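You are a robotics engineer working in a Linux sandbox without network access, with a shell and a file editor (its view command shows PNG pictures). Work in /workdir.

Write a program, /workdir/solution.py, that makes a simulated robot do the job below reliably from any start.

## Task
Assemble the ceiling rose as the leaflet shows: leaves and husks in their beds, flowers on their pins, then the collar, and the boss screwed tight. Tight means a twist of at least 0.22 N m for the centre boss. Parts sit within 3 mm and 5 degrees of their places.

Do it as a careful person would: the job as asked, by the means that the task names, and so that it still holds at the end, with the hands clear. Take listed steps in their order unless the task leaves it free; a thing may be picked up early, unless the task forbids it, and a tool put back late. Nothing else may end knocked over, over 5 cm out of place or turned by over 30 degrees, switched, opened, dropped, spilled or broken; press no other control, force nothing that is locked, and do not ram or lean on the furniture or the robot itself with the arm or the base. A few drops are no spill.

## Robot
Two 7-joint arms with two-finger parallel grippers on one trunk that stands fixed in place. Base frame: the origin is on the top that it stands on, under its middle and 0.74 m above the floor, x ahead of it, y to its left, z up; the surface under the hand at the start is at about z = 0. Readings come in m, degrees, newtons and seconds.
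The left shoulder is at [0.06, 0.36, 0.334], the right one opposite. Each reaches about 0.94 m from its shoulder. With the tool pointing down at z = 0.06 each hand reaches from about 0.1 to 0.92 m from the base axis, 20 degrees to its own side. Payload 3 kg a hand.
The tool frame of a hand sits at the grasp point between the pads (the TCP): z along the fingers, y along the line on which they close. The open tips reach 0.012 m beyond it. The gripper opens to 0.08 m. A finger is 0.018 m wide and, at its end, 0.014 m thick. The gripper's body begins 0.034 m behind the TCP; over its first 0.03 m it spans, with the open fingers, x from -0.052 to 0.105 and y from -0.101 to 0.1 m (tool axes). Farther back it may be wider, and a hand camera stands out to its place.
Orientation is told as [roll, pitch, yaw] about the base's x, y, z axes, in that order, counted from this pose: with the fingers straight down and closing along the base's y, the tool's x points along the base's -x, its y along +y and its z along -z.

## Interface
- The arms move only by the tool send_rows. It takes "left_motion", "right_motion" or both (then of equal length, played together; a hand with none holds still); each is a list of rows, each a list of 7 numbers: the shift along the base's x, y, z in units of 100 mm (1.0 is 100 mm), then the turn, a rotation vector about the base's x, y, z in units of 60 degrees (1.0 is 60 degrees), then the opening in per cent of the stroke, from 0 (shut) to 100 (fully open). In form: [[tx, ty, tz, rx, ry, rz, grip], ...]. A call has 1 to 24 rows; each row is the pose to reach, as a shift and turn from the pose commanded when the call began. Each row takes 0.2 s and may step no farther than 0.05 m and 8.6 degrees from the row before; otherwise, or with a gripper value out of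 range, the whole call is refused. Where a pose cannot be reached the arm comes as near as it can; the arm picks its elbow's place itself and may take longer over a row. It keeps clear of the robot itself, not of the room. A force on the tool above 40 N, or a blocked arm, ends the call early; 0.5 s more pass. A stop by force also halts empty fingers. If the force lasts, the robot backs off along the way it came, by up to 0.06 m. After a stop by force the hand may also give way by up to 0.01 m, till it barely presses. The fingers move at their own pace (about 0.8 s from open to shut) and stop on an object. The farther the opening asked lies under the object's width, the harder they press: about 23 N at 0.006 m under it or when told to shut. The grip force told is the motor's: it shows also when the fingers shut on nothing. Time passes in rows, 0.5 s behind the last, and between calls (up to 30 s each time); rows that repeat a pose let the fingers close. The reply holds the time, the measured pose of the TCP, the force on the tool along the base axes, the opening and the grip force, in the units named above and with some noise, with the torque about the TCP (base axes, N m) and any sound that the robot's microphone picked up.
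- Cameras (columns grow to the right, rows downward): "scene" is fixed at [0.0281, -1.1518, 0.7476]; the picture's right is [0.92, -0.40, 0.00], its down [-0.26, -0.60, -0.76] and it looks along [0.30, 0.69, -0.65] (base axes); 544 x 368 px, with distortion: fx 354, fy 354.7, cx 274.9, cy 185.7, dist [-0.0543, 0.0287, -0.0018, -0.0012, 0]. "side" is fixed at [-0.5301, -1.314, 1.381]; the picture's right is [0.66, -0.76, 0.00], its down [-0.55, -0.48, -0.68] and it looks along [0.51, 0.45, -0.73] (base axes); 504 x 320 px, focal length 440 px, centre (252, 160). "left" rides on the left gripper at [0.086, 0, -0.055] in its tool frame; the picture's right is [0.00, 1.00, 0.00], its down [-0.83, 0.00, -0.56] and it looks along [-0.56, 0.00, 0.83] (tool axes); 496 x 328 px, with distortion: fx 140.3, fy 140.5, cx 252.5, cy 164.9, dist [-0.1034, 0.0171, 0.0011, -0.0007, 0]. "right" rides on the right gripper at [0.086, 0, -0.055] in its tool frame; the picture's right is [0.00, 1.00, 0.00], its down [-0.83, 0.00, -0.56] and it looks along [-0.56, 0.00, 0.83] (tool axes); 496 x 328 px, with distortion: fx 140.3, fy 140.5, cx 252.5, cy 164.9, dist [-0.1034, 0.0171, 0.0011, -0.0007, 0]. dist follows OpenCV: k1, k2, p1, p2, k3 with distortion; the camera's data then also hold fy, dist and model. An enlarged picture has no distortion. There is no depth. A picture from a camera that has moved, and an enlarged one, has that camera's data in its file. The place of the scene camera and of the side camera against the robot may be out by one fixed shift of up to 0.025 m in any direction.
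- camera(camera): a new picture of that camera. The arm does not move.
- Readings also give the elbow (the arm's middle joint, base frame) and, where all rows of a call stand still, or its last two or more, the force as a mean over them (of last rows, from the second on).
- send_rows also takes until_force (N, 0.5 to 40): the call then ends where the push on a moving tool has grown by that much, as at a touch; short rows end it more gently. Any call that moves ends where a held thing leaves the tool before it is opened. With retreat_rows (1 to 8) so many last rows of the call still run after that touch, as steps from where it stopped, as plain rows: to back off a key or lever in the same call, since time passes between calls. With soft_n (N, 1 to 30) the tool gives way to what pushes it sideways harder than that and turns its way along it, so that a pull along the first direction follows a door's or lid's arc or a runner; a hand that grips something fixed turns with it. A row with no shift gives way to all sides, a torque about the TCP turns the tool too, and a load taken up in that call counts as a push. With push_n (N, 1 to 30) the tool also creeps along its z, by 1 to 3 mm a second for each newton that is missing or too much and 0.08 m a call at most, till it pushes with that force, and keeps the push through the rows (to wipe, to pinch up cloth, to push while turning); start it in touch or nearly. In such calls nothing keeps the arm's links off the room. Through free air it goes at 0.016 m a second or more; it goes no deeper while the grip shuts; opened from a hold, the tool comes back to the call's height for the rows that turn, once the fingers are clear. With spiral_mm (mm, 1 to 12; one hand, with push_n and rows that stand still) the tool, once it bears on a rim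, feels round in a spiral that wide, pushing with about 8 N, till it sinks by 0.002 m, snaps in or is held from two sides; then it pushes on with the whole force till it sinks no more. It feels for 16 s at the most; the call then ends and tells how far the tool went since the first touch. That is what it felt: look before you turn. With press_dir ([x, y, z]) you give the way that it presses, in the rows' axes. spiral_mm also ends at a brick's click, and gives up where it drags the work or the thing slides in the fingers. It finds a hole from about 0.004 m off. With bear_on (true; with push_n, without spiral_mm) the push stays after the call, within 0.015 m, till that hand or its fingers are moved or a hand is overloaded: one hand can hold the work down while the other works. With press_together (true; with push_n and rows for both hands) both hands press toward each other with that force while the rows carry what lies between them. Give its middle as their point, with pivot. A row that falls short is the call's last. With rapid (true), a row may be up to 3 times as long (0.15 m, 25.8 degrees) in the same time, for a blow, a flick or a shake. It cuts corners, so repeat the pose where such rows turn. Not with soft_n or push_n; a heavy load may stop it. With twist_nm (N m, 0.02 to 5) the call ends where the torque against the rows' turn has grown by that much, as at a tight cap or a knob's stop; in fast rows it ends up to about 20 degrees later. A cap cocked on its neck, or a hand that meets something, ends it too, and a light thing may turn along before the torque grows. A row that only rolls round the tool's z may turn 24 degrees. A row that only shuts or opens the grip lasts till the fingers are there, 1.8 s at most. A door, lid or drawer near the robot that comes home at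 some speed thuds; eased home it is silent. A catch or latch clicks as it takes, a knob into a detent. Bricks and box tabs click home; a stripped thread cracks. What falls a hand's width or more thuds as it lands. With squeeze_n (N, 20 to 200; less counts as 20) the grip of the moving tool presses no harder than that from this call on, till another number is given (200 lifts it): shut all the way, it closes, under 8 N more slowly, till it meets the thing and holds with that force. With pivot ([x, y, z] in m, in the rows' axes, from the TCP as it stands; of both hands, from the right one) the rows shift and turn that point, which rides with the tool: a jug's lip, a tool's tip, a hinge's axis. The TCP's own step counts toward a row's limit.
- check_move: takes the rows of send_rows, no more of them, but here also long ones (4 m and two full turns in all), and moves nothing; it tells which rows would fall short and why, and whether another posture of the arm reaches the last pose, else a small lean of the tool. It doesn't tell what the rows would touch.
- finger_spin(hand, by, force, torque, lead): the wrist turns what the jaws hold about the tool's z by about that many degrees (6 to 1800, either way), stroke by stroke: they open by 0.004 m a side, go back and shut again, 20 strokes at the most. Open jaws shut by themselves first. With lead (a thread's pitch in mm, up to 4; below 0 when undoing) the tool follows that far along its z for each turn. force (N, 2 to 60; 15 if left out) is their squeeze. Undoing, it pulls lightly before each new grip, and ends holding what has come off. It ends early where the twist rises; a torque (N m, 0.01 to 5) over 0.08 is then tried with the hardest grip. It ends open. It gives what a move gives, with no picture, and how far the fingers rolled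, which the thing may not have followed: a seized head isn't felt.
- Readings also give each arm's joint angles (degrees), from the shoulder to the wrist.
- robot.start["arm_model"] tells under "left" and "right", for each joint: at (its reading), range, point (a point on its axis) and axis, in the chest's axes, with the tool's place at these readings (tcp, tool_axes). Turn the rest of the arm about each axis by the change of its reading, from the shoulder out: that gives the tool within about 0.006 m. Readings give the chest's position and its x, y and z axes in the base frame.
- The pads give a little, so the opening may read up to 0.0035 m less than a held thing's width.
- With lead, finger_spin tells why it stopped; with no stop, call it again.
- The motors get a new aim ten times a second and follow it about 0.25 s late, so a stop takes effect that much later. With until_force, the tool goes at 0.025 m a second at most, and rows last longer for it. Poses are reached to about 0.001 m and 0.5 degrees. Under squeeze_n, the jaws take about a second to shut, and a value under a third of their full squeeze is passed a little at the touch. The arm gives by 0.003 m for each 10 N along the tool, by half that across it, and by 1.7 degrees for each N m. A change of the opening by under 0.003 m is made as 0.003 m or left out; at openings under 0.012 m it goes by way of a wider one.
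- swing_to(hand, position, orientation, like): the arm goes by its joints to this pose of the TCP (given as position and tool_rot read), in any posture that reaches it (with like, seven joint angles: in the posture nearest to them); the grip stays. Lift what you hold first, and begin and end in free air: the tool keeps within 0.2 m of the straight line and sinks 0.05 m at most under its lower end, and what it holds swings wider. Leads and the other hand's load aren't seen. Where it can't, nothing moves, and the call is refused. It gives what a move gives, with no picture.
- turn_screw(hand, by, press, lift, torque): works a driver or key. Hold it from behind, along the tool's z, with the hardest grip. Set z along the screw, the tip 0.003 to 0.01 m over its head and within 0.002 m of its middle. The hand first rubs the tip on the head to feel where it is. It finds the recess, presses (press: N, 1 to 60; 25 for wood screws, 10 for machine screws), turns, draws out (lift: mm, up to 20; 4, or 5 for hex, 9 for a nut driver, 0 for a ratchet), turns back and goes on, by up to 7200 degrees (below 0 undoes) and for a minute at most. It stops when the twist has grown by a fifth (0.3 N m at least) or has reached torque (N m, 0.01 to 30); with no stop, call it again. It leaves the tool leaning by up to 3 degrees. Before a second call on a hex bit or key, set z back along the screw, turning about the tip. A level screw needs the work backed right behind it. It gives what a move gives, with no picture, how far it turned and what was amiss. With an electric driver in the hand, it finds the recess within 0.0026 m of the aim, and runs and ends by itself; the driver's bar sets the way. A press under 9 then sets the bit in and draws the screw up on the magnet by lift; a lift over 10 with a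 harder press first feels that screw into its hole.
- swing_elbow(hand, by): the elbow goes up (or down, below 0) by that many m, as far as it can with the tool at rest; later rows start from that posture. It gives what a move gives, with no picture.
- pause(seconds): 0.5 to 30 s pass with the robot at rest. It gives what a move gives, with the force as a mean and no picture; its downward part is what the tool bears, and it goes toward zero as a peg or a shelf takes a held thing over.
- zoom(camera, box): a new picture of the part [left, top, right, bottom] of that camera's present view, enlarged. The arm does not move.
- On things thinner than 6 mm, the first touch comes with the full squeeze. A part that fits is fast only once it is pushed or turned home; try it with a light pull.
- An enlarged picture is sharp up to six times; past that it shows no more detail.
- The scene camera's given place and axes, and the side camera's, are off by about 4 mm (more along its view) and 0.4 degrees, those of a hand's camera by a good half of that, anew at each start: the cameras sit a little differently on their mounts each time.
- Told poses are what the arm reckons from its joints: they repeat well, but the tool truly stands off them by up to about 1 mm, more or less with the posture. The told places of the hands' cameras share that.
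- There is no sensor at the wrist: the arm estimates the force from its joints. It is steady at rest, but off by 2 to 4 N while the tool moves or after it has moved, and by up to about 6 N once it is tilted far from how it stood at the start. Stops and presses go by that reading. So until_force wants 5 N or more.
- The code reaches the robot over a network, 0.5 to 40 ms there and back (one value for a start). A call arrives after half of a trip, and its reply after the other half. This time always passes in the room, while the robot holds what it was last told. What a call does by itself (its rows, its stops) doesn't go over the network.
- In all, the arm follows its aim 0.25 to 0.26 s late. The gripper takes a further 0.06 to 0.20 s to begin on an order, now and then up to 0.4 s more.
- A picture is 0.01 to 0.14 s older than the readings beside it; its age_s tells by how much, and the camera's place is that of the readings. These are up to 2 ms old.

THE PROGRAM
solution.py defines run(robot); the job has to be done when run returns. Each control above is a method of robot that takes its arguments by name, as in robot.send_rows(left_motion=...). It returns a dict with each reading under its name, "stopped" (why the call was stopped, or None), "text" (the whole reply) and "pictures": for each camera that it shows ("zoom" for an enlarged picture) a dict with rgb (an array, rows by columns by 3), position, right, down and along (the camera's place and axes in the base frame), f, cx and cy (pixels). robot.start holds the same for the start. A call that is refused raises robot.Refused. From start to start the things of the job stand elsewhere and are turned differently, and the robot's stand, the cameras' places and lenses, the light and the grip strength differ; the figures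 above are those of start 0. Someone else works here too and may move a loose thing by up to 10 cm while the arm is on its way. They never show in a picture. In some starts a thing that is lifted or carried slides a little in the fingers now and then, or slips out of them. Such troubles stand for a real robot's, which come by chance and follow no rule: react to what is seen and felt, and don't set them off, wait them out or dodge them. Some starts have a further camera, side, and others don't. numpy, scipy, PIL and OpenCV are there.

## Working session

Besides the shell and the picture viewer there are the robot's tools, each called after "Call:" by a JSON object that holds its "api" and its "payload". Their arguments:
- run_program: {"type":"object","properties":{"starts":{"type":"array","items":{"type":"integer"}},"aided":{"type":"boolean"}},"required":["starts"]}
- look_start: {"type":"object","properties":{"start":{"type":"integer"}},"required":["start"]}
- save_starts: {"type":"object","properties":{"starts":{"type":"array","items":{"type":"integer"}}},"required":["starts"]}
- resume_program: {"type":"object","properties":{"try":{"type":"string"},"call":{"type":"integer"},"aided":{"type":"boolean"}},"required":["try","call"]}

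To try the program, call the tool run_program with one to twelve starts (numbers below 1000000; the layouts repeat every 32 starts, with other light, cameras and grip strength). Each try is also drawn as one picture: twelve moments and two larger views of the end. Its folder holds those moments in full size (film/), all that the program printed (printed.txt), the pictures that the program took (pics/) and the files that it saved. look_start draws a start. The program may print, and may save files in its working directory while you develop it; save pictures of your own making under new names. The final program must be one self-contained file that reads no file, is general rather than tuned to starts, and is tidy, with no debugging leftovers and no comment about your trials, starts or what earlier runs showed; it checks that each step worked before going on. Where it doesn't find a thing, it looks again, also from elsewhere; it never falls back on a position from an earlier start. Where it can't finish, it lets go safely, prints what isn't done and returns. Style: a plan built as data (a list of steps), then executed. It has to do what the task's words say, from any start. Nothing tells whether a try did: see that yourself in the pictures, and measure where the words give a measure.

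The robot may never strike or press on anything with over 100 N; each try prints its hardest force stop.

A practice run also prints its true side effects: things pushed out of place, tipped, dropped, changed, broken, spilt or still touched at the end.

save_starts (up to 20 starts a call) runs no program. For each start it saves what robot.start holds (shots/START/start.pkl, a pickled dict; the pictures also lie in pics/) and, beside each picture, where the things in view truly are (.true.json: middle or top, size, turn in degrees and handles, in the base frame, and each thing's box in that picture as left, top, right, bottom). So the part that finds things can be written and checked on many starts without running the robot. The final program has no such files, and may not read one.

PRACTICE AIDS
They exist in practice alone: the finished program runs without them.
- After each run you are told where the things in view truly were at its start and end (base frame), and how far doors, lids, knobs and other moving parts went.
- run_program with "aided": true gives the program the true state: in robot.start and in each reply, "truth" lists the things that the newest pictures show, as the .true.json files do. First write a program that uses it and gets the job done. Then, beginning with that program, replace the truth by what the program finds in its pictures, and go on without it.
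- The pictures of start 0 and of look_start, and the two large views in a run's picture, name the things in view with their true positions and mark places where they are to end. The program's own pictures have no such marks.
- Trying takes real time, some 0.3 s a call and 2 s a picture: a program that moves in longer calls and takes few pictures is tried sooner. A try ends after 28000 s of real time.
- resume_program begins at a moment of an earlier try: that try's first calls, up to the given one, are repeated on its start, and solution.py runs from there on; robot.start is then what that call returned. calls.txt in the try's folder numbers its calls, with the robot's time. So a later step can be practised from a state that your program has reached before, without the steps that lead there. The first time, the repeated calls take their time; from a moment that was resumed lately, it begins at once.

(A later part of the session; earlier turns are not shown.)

```bash
cd /workdir/dev; cat src/10_base.py src/20_shapes.py src/30_view.py
```

```text
"""Assemble the ceiling rose: leaves, husks, flowers, collar and boss.

The job is a list of steps (make_plan) that run() carries out in order. Things
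are found with the hand cameras by fitting their outlines to the pictures, and
the arms move along paths that are checked against all that has been seen.
Lengths are in metres and angles in degrees, unless a table says millimetres.
A pose is a 4 x 4 matrix in the base frame.
"""
from copy import copy
from dataclasses import dataclass, field, replace
from functools import partial
from itertools import chain, islice, product

import cv2
import numpy as np
from scipy.spatial import ConvexHull
from scipy.spatial.transform import Rotation

MM = 0.001
AMPLE = 0.025


class Setback(Exception):
    """An attempt has failed in a way that another attempt may make good."""


class Lost(Exception):
    """A part has gone astray, near the pose that it is given with."""

    def __init__(self, part, how):
        super().__init__(f"a {part.kind.name} {how}")
        self.part = part


# ------------------------------------------------------------------ geometry

def rot(axis, degrees):
    """Rotation matrices about axis 0, 1 or 2, for one angle or an array."""
    angle = np.radians(np.asarray(degrees, float))
    i, j = (axis + 1) % 3, (axis + 2) % 3
    matrix = np.zeros(angle.shape + (3, 3))
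    matrix[..., axis, axis] = 1
    matrix[..., i, i] = matrix[..., j, j] = np.cos(angle)
    matrix[..., j, i] = np.sin(angle)
    matrix[..., i, j] = -np.sin(angle)
    return matrix


def frame(position=(0, 0, 0), axes=np.eye(3)):
    pose = np.eye(4)
    pose[:3, :3], pose[:3, 3] = axes, position
    return pose


def inverse(pose):
    return frame(-pose[:3, :3].T @ pose[:3, 3], pose[:3, :3].T)


def carry(pose, points):
    """Points given in a pose's own frame, in the frame that the pose is in."""
    return np.asarray(points, float) @ pose[:3, :3].T + pose[:3, 3]


def raised(pose, height):
    return frame((0, 0, height)) @ pose


def spun(pose, degrees):
    return pose @ frame(axes=rot(2, degrees))


def nudged(pose, step):
    """A pose after a step in its own axes: a shift (mm) and a turn (degrees)."""
    return pose @ frame(step[:3] * MM, cv2.Rodrigues(np.radians(step[3:]))[0])


def step_between(pose, other):
    """The step that nudges one pose to the other."""
    change = inverse(pose) @ other
    turn = Rotation.from_matrix(change[:3, :3]).as_rotvec(degrees=True)
    return np.r_[change[:3, 3] / MM, turn]


def heading(vector):
    return np.degrees(np.arctan2(vector[1], vector[0]))


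def length(vectors):
    return np.linalg.norm(vectors, axis=-1)


def unit(vectors):
    return vectors / np.maximum(length(vectors), 1e-12)[..., None]


def apart(pose, other):
    """How far two poses are from each other, seen from above."""
    return length(pose[:2, 3] - other[:2, 3])


def tilt(pose):
    return np.degrees(np.arccos(np.clip(pose[2, 2], -1, 1)))


def between(pose, other, shares):
    """Poses on the straight way from one pose to another."""
    return [nudged(pose, step_between(pose, other) * share) for share in shares]


class Solid:
    """The convex hull of some points, as a thing to keep clear of."""

    def __init__(self, points):
        self.points = np.asarray(points, float)
        faces = np.unique(ConvexHull(self.points).equations[:, :3].round(3), axis=0)
        self.normals = unit(np.concatenate([faces, faces[abs(faces[:, 2]) < 0.5] + (0, 0, 1)]))
        self.offsets = (self.points @ self.normals.T).max(axis=0)
        self.low, self.high = self.points.min(axis=0), self.points.max(axis=0)


def clearance(balls, solids):
    """The gap, up to AMPLE, between some solids and each set of balls (x, y, z, radius)."""
    middles, radii = balls[..., :3].reshape(-1, 3), balls[..., 3].ravel()
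    low, high = middles.T - radii - AMPLE, middles.T + radii + AMPLE
    gaps = np.full(len(radii), AMPLE)
    for solid in solids:
        near = np.flatnonzero(((high > solid.low[:, None]) & (low < solid.high[:, None])).all(axis=0))
        beyond = (middles[near] @ solid.normals.T - solid.offsets).max(axis=1)
        gaps[near] = np.minimum(gaps[near], beyond - radii[near])
    return gaps.reshape(balls.shape[:-1]).min(axis=-1, initial=AMPLE)


def carry_balls(poses, balls):
    """Balls given in a pose's own frame, for one pose or an array of poses."""
    poses = np.asarray(poses)
    middles = balls[:, :3] @ np.swapaxes(poses[..., :3, :3], -1, -2) + poses[..., None, :3, 3]
    return np.concatenate([middles, 0 * middles[..., :1] + balls[:, 3:]], axis=-1)


# ------------------------------------------------------------------- the kit
# A part's frame is in the middle of its underside. Its surface is a stack of
# rings with equally many points. The tables of this section are in mm.

def blade(edge):
    """A leaf-like part from rows of x, half width, edge height, rib height."""
    edge = np.array(edge, float)
    half = np.concatenate([np.linspace(a, b, int((b[0] - a[0]) / 3) + 1, endpoint=False)
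                           for a, b in zip(edge, edge[1:])] + [edge[-1:]])
    across = np.array([[1, share, 1, 1] for share in (-0.6, -0.2, 0.2, 0.6)])
    x, y, side, rib = np.concatenate([half * [1, -1, 1, 1], edge[-1] * across,
                                      half[::-1], edge[0] * across[::-1]]).T
    rings = [(0, 0 * side), (1, 0 * side), (1, side / 3), (1, side * 2 / 3), (1, side),
             (0.6, 0.3 * side + 0.7 * rib), (0, rib)]
    return np.array([np.c_[x, y * share, z] for share, z in rings]) * MM


def rosette(petals, rings):
    """A round part from rows of radius, height, and what both lose between petals."""
    angle = np.radians(np.arange(0, 360, 5.0))
    swell = np.abs(np.cos(petals * angle / 2))
    notch = 1 - swell ** 0.7
    return np.array([np.c_[(r - dr * notch) * np.cos(angle), (r - dr * notch) * np.sin(angle),
                           z - dz * notch] for r, z, dr, dz in rings]) * MM


def turned(profile, count=72):
    """A round surface from rows of radius and height."""
    return np.array([ring(radius, height, count) for radius, height in profile])


def ring(radius, height, count=16):
    return rot(2, np.arange(count) * 360 / count) @ (radius, 0, height) * MM


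def drum(radius, top):
    return np.concatenate([ring(radius, 0), ring(radius, top)])


def mirrored(half):
    """The corners of a shape, from those on one side of its x axis."""
    half = np.array(half, float)
    return np.concatenate([half * (1, -1, 1), half[::-1]]) * MM


def prism(half, top):
    return np.concatenate([mirrored([(x, y, z) for x, y in half]) for z in (0, top)])


def block(xs, ys, zs):
    return np.array(list(product(xs, ys, zs))) * MM


def crease(corners, spacing=1.5):
    """Points and directions along a closed line that is bright on its left and dark on its right."""
    return np.array([(point, unit(end - start)) for start, end in zip(corners, np.roll(corners, -1, axis=0))
                     for point in np.linspace(start, end, int(length(end - start) / MM / spacing) + 3)[1:-1]])


@dataclass(eq=False)
class Kind:
    name: str
    pink: bool
    repeats: int         # how often it looks the same in one turn
    entry: float         # from how far over its place it has to go straight down
    grips: list          # x, turn, setback, width, height of the fingertips, and a cost
    bulk: list           # clouds of points whose hulls hold it
    surface: np.ndarray
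    creases: list        # lines where its top meets a side
    holes: list


LEAF_SURFACE = blade([
    (-52.8, 7.9, 13.4, 13.7), (-46, 8.7, 13.4, 15), (-41.5, 8.2, 13.5, 17), (-36, 10.5, 13.5, 18.3),
    (-25.7, 12.1, 13.4, 18), (-21, 11.2, 13.4, 18.3), (-15, 14, 13.6, 19.8), (-5.3, 15.5, 13.4, 19),
    (0.4, 14.2, 13.6, 19.6), (5.5, 17.4, 13.5, 20.4), (15.1, 18.8, 13.6, 19.4), (20.7, 15, 13.7, 19.7),
    (26.5, 16.6, 13.7, 20), (37.7, 14.8, 13.4, 17), (42.1, 9.6, 13.3, 17), (47.1, 7.4, 13.5, 16),
    (52.8, 3, 13.3, 13.3)])
HUSK_SURFACE = blade([
    (-18.9, 3.9, 18.4, 18.4), (-13.4, 5, 18.4, 20.3), (-9.4, 4.9, 18.5, 21.3), (-3.5, 7, 18.7, 22.3),
    (5.9, 8.7, 18.8, 21.8), (10, 7.5, 18.7, 21.7), (13.5, 7.4, 18.8, 21.6), (18.9, 6.1, 18.9, 18.9)])
FLOWER_SURFACE = rosette(6, [
    (0, 0, 0, 0), (16.9, 0, 2.2, 0), (16.9, 4, 2.2, 0), (16.9, 9, 2.2, 0), (16.8, 12.2, 1.9, 0.5),
    (15.7, 14.6, 1.1, 2.7), (13.9, 16.2, 1.5, 2.8), (7.9, 17, 1, 2.1), (0, 15.6, 0, 0)])
COLLAR_SURFACE = rosette(12, [
    (0, 0, 0, 0), (43.6, 0, 5.4, 0), (43.6, 5.7, 5.4, 0), (40, 7, 6, 2), (20, 7, 0, 2),
    (20, 13, 0, 0), (20, 19, 0, 0), (19.9, 26, 0, 0), (0, 26, 0, 0)])
BOSS_SURFACE = turned([
    (0, 0), (17, 0), (17, 6), (17, 12), (17, 18.5), (19, 18.5), (19, 23), (15, 23), (15, 27),
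    (14.5, 31.5), (10.9, 39.2), (4, 45), (2.2, 48.8), (0, 48.8)])

LEAF = Kind("leaf", pink=False, repeats=1, entry=25,
            grips=[(14, turn, 0, 38, 7, 0) for turn in (0, 180)],
            bulk=[prism([(-53, 8), (14.4, 19), (38, 15), (53, 3)], 19)],
            surface=LEAF_SURFACE, creases=[crease(LEAF_SURFACE[4])], holes=[])
HUSK = Kind("husk", pink=True, repeats=1, entry=25,
            grips=[(x, turn, 0, 19, 7, cost) for x, cost in ((10, 0), (13, 1)) for turn in (0, 180)]
            + [(0, turn, 0, 38, 10, 3) for turn in (90, 270)],
            bulk=[prism([(-19, 4), (8, 9.5), (19, 6)], 22)],
            surface=HUSK_SURFACE, creases=[crease(HUSK_SURFACE[4])], holes=[])
FLOWER = Kind("flower", pink=False, repeats=6, entry=25,
              grips=[(0, turn, back, 33, tips, cost + turn % 60 / 30) for turn in range(0, 360, 30)
                     for back, tips, cost in ((0, 3.5, 0), (0, 7, 1), (3, 10, 3))],
              bulk=[drum(17, 17)],
              surface=FLOWER_SURFACE, creases=[], holes=[crease(ring(3.5, 15.8, 48)[::-1])])
COLLAR = Kind("collar", pink=True, repeats=12, entry=50,
              grips=[(0, turn, 0, 39, 10, 0) for turn in range(0, 360, 30)],
              bulk=[drum(44, 7), drum(20, 26)],
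              surface=COLLAR_SURFACE, creases=[crease(COLLAR_SURFACE[-2], 3)],
              holes=[crease(ring(5.65, 26, 48)[::-1])])
BOSS = Kind("boss", pink=False, repeats=12, entry=20,
            grips=[(0, turn, 0, 37, 9, 0) for turn in range(0, 360, 30)],
            bulk=[drum(19, 23), drum(15, 49)],
            surface=BOSS_SURFACE, creases=[], holes=[])
KINDS = (LEAF, HUSK, FLOWER, COLLAR, BOSS)

# The backplate's frame lies on the table, with x along a leaf's bed.
PLATE_RADIUS, FLOOR, RIM_TOP, HUB_TOP, STUD_TOP, PIN_RADIUS = 156, 21, 26.3, 41, 82.5, 123
BED_WALLS = {0: [(24.97, 11.15), (96.41, 22.97), (121.23, 18.85), (139.17, 4.6)],
             30: [(56.03, 7.25), (87.3, 13.62), (102.04, 8.96)]}
SECTORS = range(0, 360, 60)
PINS = ring(PIN_RADIUS, 0, 12)[1::2]
PLATE_DISC = drum(PLATE_RADIUS + 2, FLOOR)
PLATE_HUB = [drum(22, HUB_TOP), drum(5, STUD_TOP)]
PLATE_TRIM = [drum(3, 39) + pin for pin in PINS] + [
    prism(wall, RIM_TOP) @ rot(2, turn + sector).T for turn, wall in BED_WALLS.items() for sector in SECTORS]
OUTER_FEET = np.concatenate([crease(mirrored([(x, y, FLOOR) for x, y in wall]) @ rot(2, turn + sector).T, 4)
                             for turn, wall in BED_WALLS.items() for sector in SECTORS])
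INNER_FEET = np.stack([OUTER_FEET[:, 0] + OUTER_FEET[:, 1] @ rot(2, -90) * 2.9 * MM, -OUTER_FEET[:, 1]], axis=1)
PLATE_SURFACE = turned([(0, 0), (PLATE_RADIUS, 0), (PLATE_RADIUS, 15.3), (152.6, FLOOR), (0, FLOOR)], 180)
PIN_SURFACE = turned([(0, FLOOR), (3, FLOOR), (3, 26), (3, 31), (3, 36), (1.5, 39), (0, 39)], 8)
SEAT, COLLAR_TOP, THREAD_START, THREAD_PITCH = FLOOR + 0.5, 67.5, 76.5, 1.5

# The leaflet's frame is in the middle of its foot. It leans on a stand in front of the wall.
LEAFLET = mirrored([(0, 210, 4), (149, 210, 262)])
LEAFLET_RIM = np.array([edge for edge in crease(LEAFLET, 5) if edge[0, 2] < 0.25])
BACKDROP = [np.concatenate([LEAFLET, block((0, 200), (-210, 210), (0,))]),
            block((205, 900), (-2000, 2000), (0, 1500))]


# ------------------------------------------------------------------ pictures

TINT = np.float32([1, -1.67, 0.67])
DARK = 8


class View:
    """An enlarged picture of a hand camera, with the camera's pose.

    Its tint is a mix of colours that light and shadow hardly change. It is high
    on pink plaster and low on gold, with wood and white plaster between them.
    """

    def __init__(self, picture, mount):
        self.told = frame(picture["position"], np.c_[picture["right"], picture["down"], picture["along"]])
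        self.pose = nudged(self.told, mount)
        self.focal, self.centre = picture["f"], np.array([picture["cx"], picture["cy"]])
        self.colours = rgb = cv2.GaussianBlur(picture["rgb"].astype(np.float32), (0, 0), 0.7) + 3
        self.shape = rgb.shape[:2]
        self.light, self.blue = np.log(rgb.sum(axis=2)), np.log(rgb[..., 2])
        self.tint = np.log(rgb) @ TINT
        self.hidden = np.zeros(self.shape, np.uint8)    # where other things are in the way

    def project(self, points):
        seen = carry(inverse(self.pose), points)
        return self.centre + self.focal * seen[..., :2] / np.maximum(seen[..., 2:], 0.01)

    def ground(self, pixels, height=0.0):
        """The points at some height that pixels show."""
        rays = ((pixels - self.centre) / self.focal) @ self.pose[:3, :2].T + self.pose[:3, 2]
        return self.pose[:3, 3] + rays * (height - self.pose[2, 3]) / np.minimum(rays[..., 2:], -0.01)

    def pixel_size(self, point):
        """How many mm a pixel spans at a point."""
        return max(carry(inverse(self.pose), point)[2], 0.05) / self.focal / MM

    def fill(self, polygons):
        mask = np.zeros(self.shape, np.uint8)
        for polygon in polygons:
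            cv2.fillConvexPoly(mask, np.round(polygon * 16).astype(np.int32), 1, cv2.LINE_8, 4)
        return mask

    def cover(self, clouds):
        """The mask of the hulls of some clouds of points."""
        return self.fill(cv2.convexHull(np.float32(self.project(points))) for points in clouds)

    def without(self, clouds):
        """The same view, with all that some clouds of points cover counted as hidden."""
        view = copy(self)
        view.hidden = self.hidden | self.cover(clouds)
        return view

    def drops(self, blur):
        """How steeply light and tint fall along u and v, such that a plain edge gives about 1."""
        level = cv2.GaussianBlur(self.colours, (0, 0), blur + 4) + DARK
        slopes = np.gradient(cv2.GaussianBlur(self.colours, (0, 0), blur), axis=(1, 0))
        mix = -2.5 * np.hypot(blur, 1) * np.array([(1.1, 1.1, 1.1), TINT / 0.15])
        return np.dstack([cv2.transform(slope / level, mix) for slope in slopes])


def sample(image, pixels, outside=0):
    """An image's values at pixel places of any array shape."""
    places = np.asarray(pixels, np.float32)
    flat = places.reshape(-1, 2)
    padded = np.resize(flat, (len(flat) // 1024 + 1, 1024, 2))
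    values = cv2.remap(image.astype(np.float32, copy=False), padded, None, cv2.INTER_LINEAR,
                       borderValue=(outside,) * 4)
    return values.reshape((-1,) + image.shape[2:])[:len(flat)].reshape(places.shape[:-1] + image.shape[2:])


def morph(image, operation, pixels):
    side = int(pixels / 2) * 2 + 1
    return cv2.morphologyEx(image, operation, cv2.getStructuringElement(cv2.MORPH_ELLIPSE, (side, side)))


# ------------------------------------------------ fitting shapes to pictures
# The edges that a thing should show are rows of x, y, z in its own frame, the
# edge's normal in the picture, and what falls along that normal.

LIGHT_FALLS, TINT_FALLS, ANY_CHANGE = range(3)
OTHER_WAY = (1, 1, 1, -1, -1, 1)


def edge_rows(points, runs, change):
    return np.c_[points, unit(runs[:, ::-1] * (-1, 1)), np.full(len(points), change)]


def crease_edges(view, pose, line, change=LIGHT_FALLS):
    ends = view.project(carry(pose, [line[:, 0], line[:, 0] + line[:, 1] * MM]))
    return edge_rows(line[:, 0], ends[1] - ends[0], change)


def outline_edges(view, pose, surface, change):
    """The edges where a surface turns away from the camera, with nothing of it behind them."""
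    grid = view.project(carry(pose, surface))
    ahead = np.roll(grid, -1, axis=1)
    quads = np.stack([grid[:-1], ahead[:-1], ahead[1:], grid[1:]], axis=2)
    a, b = quads[:, :, 2] - quads[:, :, 0], quads[:, :, 3] - quads[:, :, 1]
    facing = (a[..., 0] * b[..., 1] < a[..., 1] * b[..., 0]).astype(int)
    around, upward = facing[1:] - facing[:-1], np.roll(facing, 1, axis=1) - facing
    points = np.concatenate([(surface + np.roll(surface, -1, axis=1))[1:-1][around != 0],
                             (surface[1:] + surface[:-1])[upward != 0]]) / 2
    runs = np.concatenate([((ahead - grid)[1:-1] * around[..., None])[around != 0],
                           ((grid[1:] - grid[:-1]) * upward[..., None])[upward != 0]])
    edges = edge_rows(points, runs, change)
    beyond = view.project(carry(pose, points)) + 2 * edges[:, 3:5]
    return edges[sample(view.fill(quads[facing > 0]), beyond) < 0.5]


def part_edges(kind, view, pose):
    return np.concatenate([outline_edges(view, pose, kind.surface, ANY_CHANGE),
                           *[crease_edges(view, pose, line, ANY_CHANGE) for line in kind.creases],
                           *[crease_edges(view, pose, line) for line in kind.holes]])


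def held_edges(kind, offset, gap, view, pose):
    """A part's edges in a frame between the fingers, in which the part has the pose offset."""
    edges = part_edges(kind, view, pose @ offset)
    edges[:, :3] = carry(offset, edges[:, :3])
    return edges[(abs(edges[:, 1]) < gap / 2 + 2 * MM) | (edges[:, 0] > 12 * MM)]


def wall_edges(view, pose, feet, height):
    """The tops and feet of those walls that face the camera: they look dark."""
    sight = unit(carry(inverse(pose), view.pose[:3, 3]) - feet[:, 0])
    feet = feet[np.cross(sight, feet[:, 1])[:, 2] > 0.2]
    rise = np.array([0, 0, height / 2 * MM, 0, 0, 0])
    middles = crease_edges(view, pose, feet) + rise
    halves = view.project(carry(pose, feet[:, 0])) - view.project(carry(pose, middles[:, :3]))
    blurred = rise * np.maximum(1.4 / abs((halves * middles[:, 3:5]).sum(axis=1, keepdims=True)), 1)
    return np.concatenate([middles + blurred, (middles - blurred) * OTHER_WAY])


def plate_edges(fittings, view, pose):
    """The plate's edges, but for those behind some clouds of points that ride on it."""
    edges = np.concatenate([
        wall_edges(view, pose, OUTER_FEET, RIM_TOP - FLOOR), wall_edges(view, pose, INNER_FEET, 2.8),
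        outline_edges(view, pose, PLATE_SURFACE, TINT_FALLS) * OTHER_WAY,
        *[outline_edges(view, pose, PIN_SURFACE + pin, ANY_CHANGE) for pin in PINS]])
    covered = view.cover(carry(pose, points) for points in fittings)
    return edges[sample(covered, view.project(carry(pose, edges[:, :3]))) < 0.5]


def leaflet_edges(view, pose):
    return crease_edges(view, pose, LEAFLET_RIM)


def in_sight(view, model, pose):
    """The edges of a model that nothing hides, and their pixels."""
    edges = model(view, pose)
    pixels = view.project(carry(pose, edges[:, :3]))
    shown = sample(view.hidden, pixels, outside=1) < 0.5
    return edges[shown], pixels[shown]


def contrast(drops, edges, pixels):
    """How plainly the picture shows each edge at some pixels."""
    slopes = sample(drops, pixels)
    light, tint = np.moveaxis(slopes[..., :2] * edges[:, 3:4] + slopes[..., 2:] * edges[:, 4:5], -1, 0)
    return np.choose(edges[:, 5].astype(int), [light, tint, np.hypot(light, 0.6 * tint) - 0.2])


def trace(view, model, pose, reach):
    """Find a model's edges within reach (mm) of where they should be.

    Gives the edges found, their pixels, and their share of those in sight.
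    """
    edges, pixels = in_sight(view, model, pose)
    offsets = np.linspace(-1, 1, 41) * max(reach / view.pixel_size(pose[:3, 3]), 1.5)
    profiles = contrast(view.drops(0.7), edges, pixels + offsets[:, None, None] * edges[:, 3:5])
    peaks = profiles.argmax(axis=0)
    found = (peaks > 0) & (peaks < len(offsets) - 1) & (profiles.max(axis=0) > 0.35)
    pixels += offsets[peaks, None] * edges[:, 3:5]
    return edges[found], pixels[found], found.sum() / max(len(found), 30)


def misses(view, pose, edges, pixels):
    """How far (mm) the edges of a thing in some pose lie from their pixels."""
    offsets = view.project(carry(pose, edges[:, :3])) - pixels
    return (offsets * edges[:, 3:5]).sum(axis=1) * view.pixel_size(pose[:3, 3])


def least_misses(misses_after, step, slack, tolerance):
    """The step that leaves the least misses, with little heed to those beyond the tolerance.

    The slack tells how large each number of the step is expected to be.
    """
    stiffness = np.maximum(slack, 1e-3) ** -2.0
    for _ in range(4):
        miss = misses_after(step)
        rates = np.array([misses_after(step + probe) - miss for probe in 0.01 * np.eye(len(step))]) / 0.01
        weights = 400 / (len(miss) + 20) / (1 + (miss / tolerance) ** 2)
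        step = step - np.linalg.solve(rates * weights @ rates.T + np.diag(stiffness),
                                      rates @ (weights * miss) + stiffness * step)
    return step


def search(view, model, guesses, spread, grain):
    """The best of some poses, each shifted by up to spread along its own axes (mm)."""
    shifts = np.array(list(product(*[np.arange(-(span // grain), span // grain + 1) * grain for span in spread])))
    drops = view.drops(max(0.5 * grain / view.pixel_size(guesses[0][:3, 3]), 0.7))
    found = []
    for guess in guesses:
        edges = in_sight(view, model, guess)[0]
        plain = contrast(drops, edges, view.project(carry(guess, edges[:, :3] + shifts[:, None] * MM)))
        scores = (plain / (1 + abs(plain))).sum(axis=1) / max(len(edges), 30)
        found.append((scores.max(), guess @ frame(shifts[scores.argmax()] * MM)))
    return max(found, key=lambda entry: entry[0])[1]


def fit(view, model, pose, slack, expected=None, reaches=(2.5, 1.5, 0.8)):
    """Refine a pose. Also gives the share of the model's edges that the picture bears out."""
    expected = pose if expected is None else expected
    step = step_between(expected, pose)
    for reach in reaches:
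        edges, pixels, _ = trace(view, model, pose, reach)
        step = least_misses(lambda trial: misses(view, nudged(expected, trial), edges, pixels),
                            step, slack, reach / 3)
        pose = nudged(expected, step)
    return pose, trace(view, model, pose, reaches[-1])[2]
```

```bash
cd /workdir/dev; cat src/40_find.py src/50_kin.py src/55_scene.py
```

```text
# ------------------------------------------------------------ finding things

LYING_FLAT = (20, 20, 0, 0, 0, 20)    # the slack of a thing on the table


def patches(view, mask, height):
    """The borders of a mask's patches: in pixels, and seen from above at some height."""
    for border in cv2.findContours(mask, cv2.RETR_EXTERNAL, cv2.CHAIN_APPROX_NONE)[0]:
        yield border[:, 0], np.float32(view.ground(border[:, 0], height)[:, :2])


def spot_plate(view):
    """Roughly where the middle of the gold disc is, or None."""
    gold = (view.tint < np.percentile(view.tint, 65) - 0.2) & (view.light > np.percentile(view.light, 20))
    best, votes = None, 60
    for _, border in patches(view, morph(np.uint8(gold), cv2.MORPH_OPEN, 5), FLOOR * MM):
        inward = unit(np.roll(border, 8, axis=0) - np.roll(border, -8, axis=0))[:, ::-1] * (1, -1)
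        for middle in (border + inward * PLATE_RADIUS * MM)[::2]:
            on_rim = abs(length(border - middle) / MM - PLATE_RADIUS) < 7
            if on_rim.sum() > votes:
                rim = np.float64(border[on_rim])
                circle = np.linalg.lstsq(np.c_[2 * rim, np.ones(len(rim))], length(rim) ** 2, rcond=None)[0]
                best, votes = np.r_[circle[:2], 0], on_rim.sum()
    return best


def find_plate(view, guess, spread, turn, fittings=PLATE_HUB):
    """The plate's pose within spread (mm) and turn of a guess, or None."""
    model = partial(plate_edges, fittings)
    pose = search(view, model, [spun(guess, angle) for angle in range(-turn, turn + 1)], (spread, spread, 0), 1.5)
    pose, share = fit(view, model, pose, (spread, spread, 0, 0, 0, turn + 0.15), guess, reaches=(1.5, 1, 0.8))
    return pose if share > 0.55 else None


def find_leaflet(view, plate):
    """The pose of the leaflet, which stands behind the plate, or None."""
    guess = frame(plate[:3, 3] * (1, 1, 0) + (0.23, 0, 0))
    pose = search(view, leaflet_edges, [guess], (72, 140, 0), 7)
    pose, share = fit(view, leaflet_edges, pose, LYING_FLAT, reaches=(16, 12, 8, 4))
    return pose if share > 0.55 else None


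def true_mount(views, plate):
    """The step from a camera's told pose to its true one, from its views of the plate.

    Gives that step and the plate's pose.
    """
    model, sightings = partial(plate_edges, PLATE_HUB), []
    for view in views:
        pose = find_plate(view, plate, 9, 2)
        if pose is not None:
            pose = fit(view, model, pose, (9, 9, 4, 0.5, 0.5, 9), reaches=(1.5, 1, 0.8))[0]
            sightings.append((view, trace(view, model, pose, 0.8)[:2]))
    if len(sightings) < 3:
        raise Setback("too few views of the plate to check a camera's mount")

    def misses_after(step):
        pose = nudged(plate, step[6:])
        return np.concatenate([misses(view, view.pose @ inverse(nudged(view.told, step[:6])) @ pose, *seen)
                               for view, seen in sightings])

    step = np.zeros(12)
    for tolerance in (9, 1, 0.3):
        step = least_misses(misses_after, step, (5, 5, 5, 0.5, 0.5, 0.5) + LYING_FLAT, tolerance)
    return step[:6], nudged(plate, step[6:])


def identify(view, border, pink):
    """The part that a patch on the table is, or None."""
    middle, size, angle = cv2.minAreaRect(border / MM)
    angle += 90 * (size[1] > size[0])
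    best, best_share = None, 0.7
    for kind in KINDS:
        extent = np.ptp(kind.surface, axis=(0, 1)) / MM
        excess = np.sort(size)[::-1] - extent[:2]
        if kind.pink != pink or excess.min() < -9 or excess.max() > 0.7 * extent[2] + 5:
            continue
        turns = (-8, 0, 8, 172, 180, 188) if kind.repeats == 1 else np.arange(6) * 60 / kind.repeats
        guesses = [frame(np.r_[middle, 0] * MM, rot(2, angle + turn)) for turn in turns]
        model = partial(part_edges, kind)
        pose, share = fit(view, model, search(view, model, guesses, (9, 9, 0), 1.5), LYING_FLAT)
        if share > best_share:
            best, best_share = Part(kind, pose), share
    return best


def find_parts(view):
    """The parts that lie on the table in full view."""
    size = view.pixel_size(view.ground(np.array(view.shape[::-1]) / 2))
    free = view.hidden == 0
    if not free.any():
        return []
    wood = cv2.morphologyEx(cv2.GaussianBlur(view.blue, (0, 0), 2 / size), cv2.MORPH_OPEN,
                            np.ones((int(55 / size),) * 2))
    pink = cv2.GaussianBlur(view.tint, (0, 0), 0.7 / size) > np.median(view.tint[free]) + 0.14
    white = (view.blue > wood + 0.7) & ~pink
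    inside = np.pad(np.ones(np.subtract(view.shape, 4), bool), 2)
    parts = []
    for mask, is_pink in ((pink, True), (white, False)):
        for pixels, border in patches(view, morph(np.uint8(mask & free), cv2.MORPH_OPEN, 6 / size), 0.012):
            enclosed = cv2.fillPoly(np.zeros(view.shape, np.uint8), [pixels], 1) > 0
            bright = np.percentile((view.blue - wood)[enclosed], 70) > 0.6
            if bright and inside[enclosed].all() and mask[enclosed].mean() > 0.83:
                parts.append(identify(view, border, is_pink))
    return [part for part in parts if part]


def find_again(view, part):
    """The pose of a part that lies about where it is expected, either way round, or None."""
    model = partial(part_edges, part.kind)
    turns = (-6, 0, 6, 174, 180, 186) if part.kind.repeats == 1 else np.arange(-3, 3) * 60 / part.kind.repeats
    guess = search(view, model, [spun(part.pose, turn) for turn in turns], (6, 6, 0), 1.2)
    pose, share = fit(view, model, guess, LYING_FLAT)
    return pose if share > 0.65 else None


def boss_height(view, plate):
    """How high (mm) the boss sits on the stud, or None if it is not there."""
    model = partial(part_edges, BOSS)
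    pose = search(view, model, [raised(plate, (STUD_TOP - 9) * MM)], (0, 0, 9), 1)
    pose, share = fit(view, model, pose, (0.3, 0.3, 9, 0, 0, 0))
    return pose[2, 3] / MM if share > 0.6 else None


def find_in_hand(view, tool, load, gap):
    """The pose of a held part in the tool's frame, or None."""
    held = tool @ load.pose
    ahead = unit(np.cross(held[:3, 2], tool[:3, 1]))
    hinge = frame(carry(tool, (0, 0, 6 * MM)), np.c_[ahead, -tool[:3, 1], np.cross(tool[:3, 1], ahead)])
    offset = inverse(hinge) @ held
    model = partial(held_edges, load.kind, offset, gap)
    pose = search(view, model, [spun(hinge, turn) for turn in range(-15, 16, 3)], (3, 1, 0), 1)
    pose, share = fit(view, model, pose, (3, 1, 1, 0.5, 2, 8), hinge, reaches=(2, 1.2, 0.6))
    return inverse(tool) @ pose @ offset if share > 0.3 else None


# ------------------------------------------------------------ the robot's body

SIDES = ("left", "right")
SHOULDER = {"left": np.array([0.06, 0.36, 0.334]), "right": np.array([0.06, -0.36, 0.334])}
JOINT_SIGN = {"left": np.array([-1, 1, -1, 1, -1, 1, -1]), "right": np.ones(7)}
JOINT_MIN = np.array([-164, -99, -164, 38, -164, -33, -209])
JOINT_MAX = np.array([164, 99, 164, 174, 164, 140, 119])
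LINK_END = np.array([(0, 0, 0), (0, 0, 0), (0.0825, 0, 0.316), (-0.0825, 0, 0.384),
                     (0, 0, 0), (-0.088, 0, 0), (0, 0, 0.207)])
POINTING_DOWN = np.diag([-1.0, 1.0, -1.0])
CAMERA = frame((0.0855, 0, -0.055), rot(1, -34.2) @ rot(2, 90))    # in the tool's frame
FULL_OPENING = 0.08


def ball_table(rows):
    return np.array([(*middle, radius) for first, last, radius, count in rows
                     for middle in np.linspace(first, last, count)]) * MM


# Balls that stand for the links. Each row gives the first and the last middle
# (mm, from the link's end), the radius and the count.
LINK_BALLS = [ball_table(rows) for rows in (
    [((0, 0, -190), (0, -15, -90), 58, 3), ((0, -35, -40), (0, -70, 0), 60, 2)],
    [((0, 15, 0), (0, 70, 0), 60, 2), ((0, 40, 60), (0, 0, 130), 60, 2), ((0, 0, 185), (0, 0, 240), 57, 2)],
    [((-50, 25, -40), (0, 55, 0), 57, 2)],
    [((82, 0, -384), (82, -55, -384), 56, 2), ((32, -25, -344), (0, 0, -284), 57, 2)],
    [((0, 0, -235), (0, 10, -200), 56, 2), ((0, 60, -150), (0, 85, -60), 38, 3), ((0, 78, 0), (0, 35, 0), 53, 2)],
    [((88, -5, 0), (43, 0, 0), 47, 2), ((0, 0, -45), (0, 0, 25), 47, 3)],
    [((0, 0, -135), (0, 45, -130), 44, 2)])]
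HAND_BALLS = ball_table([
    ((0, -78, -62), (0, 78, -62), 26, 9), ((0, -75, -85), (0, 75, -85), 31, 6),
    ((89, 0, -64), (89, 0, -64), 23, 1), ((62, 0, -76), (42, 0, -85), 12, 2),
    *[((x, -96, -39), (x, 96, -39), 5, 17) for x in (-14, 0, 14)],
    *[((x, -14, z), (x, 14, z), 4, 3) for x, z in ((-34, -50), (-48, -50), (-48, -65), (-48, -80))]])
FINGER_BALLS = ball_table([
    *[((x, y, -4), (x, y, 9.5), 2, 4) for x in (-7, 0, 7) for y in (2, 12)],
    ((0, 13, -13), (0, 17, -26), 10, 2)])
# What the hand hides from its camera.
FINGER = np.concatenate([block((-10, 10), (0, 15), (12,)), block((-12, 12), (0, 28), (-20, -40))])
PALM = block((0, 20), (-105, 105), (-33, -50))


def skeleton(side, joints):
    """The axes and end points of the seven links, for an array of postures."""
    angles = np.asarray(joints, float) * JOINT_SIGN[side]
    axes, ends = [np.eye(3)], [SHOULDER[side]]
    for link in range(7):
        axes.append(axes[-1] @ rot(1 if link % 2 else 2, angles[..., link]))
        ends.append(ends[-1] + axes[-1] @ LINK_END[link])
    return np.stack(axes[1:], axis=-3), np.stack(ends[1:], axis=-2)


def link_poses(side, joints):
    """The poses of the seven links; the last is the tool's."""
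    axes, ends = skeleton(side, joints)
    poses = np.tile(np.eye(4), axes.shape[:-2] + (1, 1))
    poses[..., :3, :3], poses[..., :3, 3] = axes, ends
    return np.moveaxis(poses, -3, 0)


def arm_balls(poses, links=range(7)):
    return np.concatenate([carry_balls(poses[link], LINK_BALLS[link]) for link in links], axis=-2)


def finger_balls(opening):
    finger = FINGER_BALLS + (0, opening / 2, 0, 0)
    return np.concatenate([finger, finger * (1, -1, 1, 1)])


def joint_room(joints):
    """Degrees left to the nearest end of a joint's range."""
    return np.minimum(joints - JOINT_MIN, JOINT_MAX - joints).min(axis=-1)


def strain(joints):
    """How awkward postures are: twisted, or near the end of a joint's range."""
    twist = (joints - (0, 20, 0, 120, 0, 60, -45)) / (120, 90, 50, 90, 80, 90, 200)
    return (twist ** 2).sum(axis=-1) + 8 / np.maximum(joint_room(joints), 1)


def postures(side, pose):
    """All postures that reach a tool pose, sampled along the last joint's range."""
    sign = JOINT_SIGN[side]
    q7 = np.arange(JOINT_MIN[6] + 3, JOINT_MAX[6] - 2, 2.0) * sign[6]
    hand = pose[:3, :3] @ rot(2, -q7)
    to_wrist = carry(pose, -LINK_END[6]) - hand @ LINK_END[5] - SHOULDER[side]
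    upper, fore = length(LINK_END[2:4])
    crook = np.arcsin(LINK_END[2, 0] / upper) + np.arcsin(LINK_END[2, 0] / fore)
    seen = np.einsum("nji,nj->ni", hand, to_wrist)
    found = []
    with np.errstate(invalid="ignore"):
        elbow = np.arccos((upper ** 2 + fore ** 2 - length(to_wrist) ** 2) / (2 * upper * fore))
        q4 = 180 - np.degrees(elbow - crook)
        span = rot(1, -q4) @ LINK_END[2] + LINK_END[3]
        spread = np.arccos(span[:, 2] / np.hypot(seen[:, 0], seen[:, 2]))
        for wrist, shoulder in product((1, -1), repeat=2):
            q6 = (np.degrees(np.arctan2(-seen[:, 0], seen[:, 2]) + wrist * spread) + 90) % 360 - 90
            turned = np.einsum("nij,nj->ni", rot(1, q6), seen) / span[:, :1]
            q5 = np.degrees(np.arctan2(-turned[:, 1], turned[:, 0]))
            arm = hand @ rot(1, -q6) @ rot(2, -q5) @ rot(1, -q4)
            q1 = heading(shoulder * arm[:, :2, 2].T)
            q2 = shoulder * np.degrees(np.arccos(arm[:, 2, 2]))
            q3 = heading(shoulder * (arm[:, 2, :2] * (-1, 1)).T)
            found.append(np.stack([q1, q2, q3, q4, q5, q6, q7], axis=1) * sign)
        found = np.concatenate(found)
        return found[joint_room(found) > 2]


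def follow(side, joints, pose):
    """The postures that an array of postures passes into on a short way to a pose."""
    joints = np.array(joints, float)
    for _ in range(8):
        axes, ends = skeleton(side, joints)
        turn = Rotation.from_matrix(pose[:3, :3] @ np.swapaxes(axes[:, 6], 1, 2)).as_rotvec()
        miss = np.c_[pose[:3, 3] - ends[:, 6], turn / 4]
        if length(miss).max() < 0.3 * MM:
            break
        pivots = np.where(np.arange(7)[:, None] % 2, axes[..., 1], axes[..., 2])
        starts = ends - np.einsum("nlij,lj->nli", axes, LINK_END)
        rates = np.concatenate([np.cross(pivots, ends[:, 6:] - starts), pivots / 4], axis=2)
        stride = miss * np.minimum(1, 0.04 / np.maximum(length(miss), 1e-9))[:, None]
        stiff = np.swapaxes(rates, 1, 2) @ rates + 1e-5 * np.eye(6)
        joints += np.degrees(rates @ np.linalg.solve(stiff, stride[..., None]))[..., 0] * JOINT_SIGN[side]
    return joints, length(miss) < 2 * MM


# ----------------------------------------------------------------- the scene

@dataclass(eq=False)
class Part:
    kind: Kind
    pose: np.ndarray

    def bulk(self):
        return [carry(self.pose, points) for points in self.kind.bulk]

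    def middle(self):
        return np.concatenate(self.bulk()).mean(axis=0)

    def skin(self):
        """Balls along the part's foot."""
        points = carry(self.pose, self.kind.surface[1, ::3])
        return np.c_[points, np.full(len(points), 3 * MM)]


@dataclass(eq=False)
class Place:
    """Where a part belongs on the plate."""
    kind: Kind
    offset: np.ndarray


# What the robot keeps its hands away from: the arms' feet and the pole between them.
ROBOT_STAND = [Solid(points) for points in (
    *[drum(90, 150) + SHOULDER[side] * (1, 1, 0) for side in SIDES],
    *[block((-190, -30), (-105, 105), (0, 120)) + SHOULDER[side] * (1, 1, 0) for side in SIDES],
    *[block((-190, 15), (-105, 105), (0, 25)) + SHOULDER[side] * (1, 1, 0) for side in SIDES],
    np.concatenate([block((-60, 0), (-25, 25), (110,)), block((-200, -100), (-25, 25), (900,))]),
    drum(56, 70), block((-70, 80), (-29, 29), (55, 118)))]
TABLE = block((-1500, 1500), (-1500, 1500), (-500, 0))
# From the plate: what else stands on the bench, low at first and then taller.
NEIGHBOURS = [block((-500, 500), (550, 1500), (0, 40)), block((-500, 500), (630, 1500), (0, 300))]
UNSEEN_BACKDROP = [block((450, 1500), (-1500, 1500), (0, 280)), block((690, 1500), (-1500, 1500), (0, 1500))]


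@dataclass
class Scene:
    """What is known of the table."""
    plate: np.ndarray = None
    leaflet: np.ndarray = None
    loose: list = field(default_factory=list)     # parts that wait
    filled: list = field(default_factory=list)    # places that hold their part

    def add(self, part):
        """Take a loose part into the list, instead of any that was thought to lie there."""
        self.loose = [other for other in self.loose if apart(other.pose, part.pose) > 15 * MM] + [part]
        return part

    def forget(self, part):
        self.loose = [other for other in self.loose if other is not part]

    def in_work_area(self, pose):
        return -0.65 < pose[1, 3] - self.plate[1, 3] < 0.58

    def fittings(self):
        """Clouds of points, in the plate's frame, for all that stands up from it."""
        return PLATE_HUB + [carry(place.offset, points) for place in self.filled for points in place.kind.bulk]

    def due(self, place):
        """The part as it should lie in a place."""
        return Part(place.kind, self.plate @ place.offset)

    def solids(self, without=None):
        clouds = [TABLE] + [points for part in self.loose if part is not without for points in part.bulk()]
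        clouds += UNSEEN_BACKDROP if self.leaflet is None else [carry(self.leaflet, points) for points in BACKDROP]
        if self.plate is not None:
            clouds += [carry(self.plate, points) for points in [PLATE_DISC] + PLATE_TRIM + self.fittings()]
            clouds += [points + self.plate[:3, 3] for points in NEIGHBOURS]
        return [Solid(points) for points in clouds]
```

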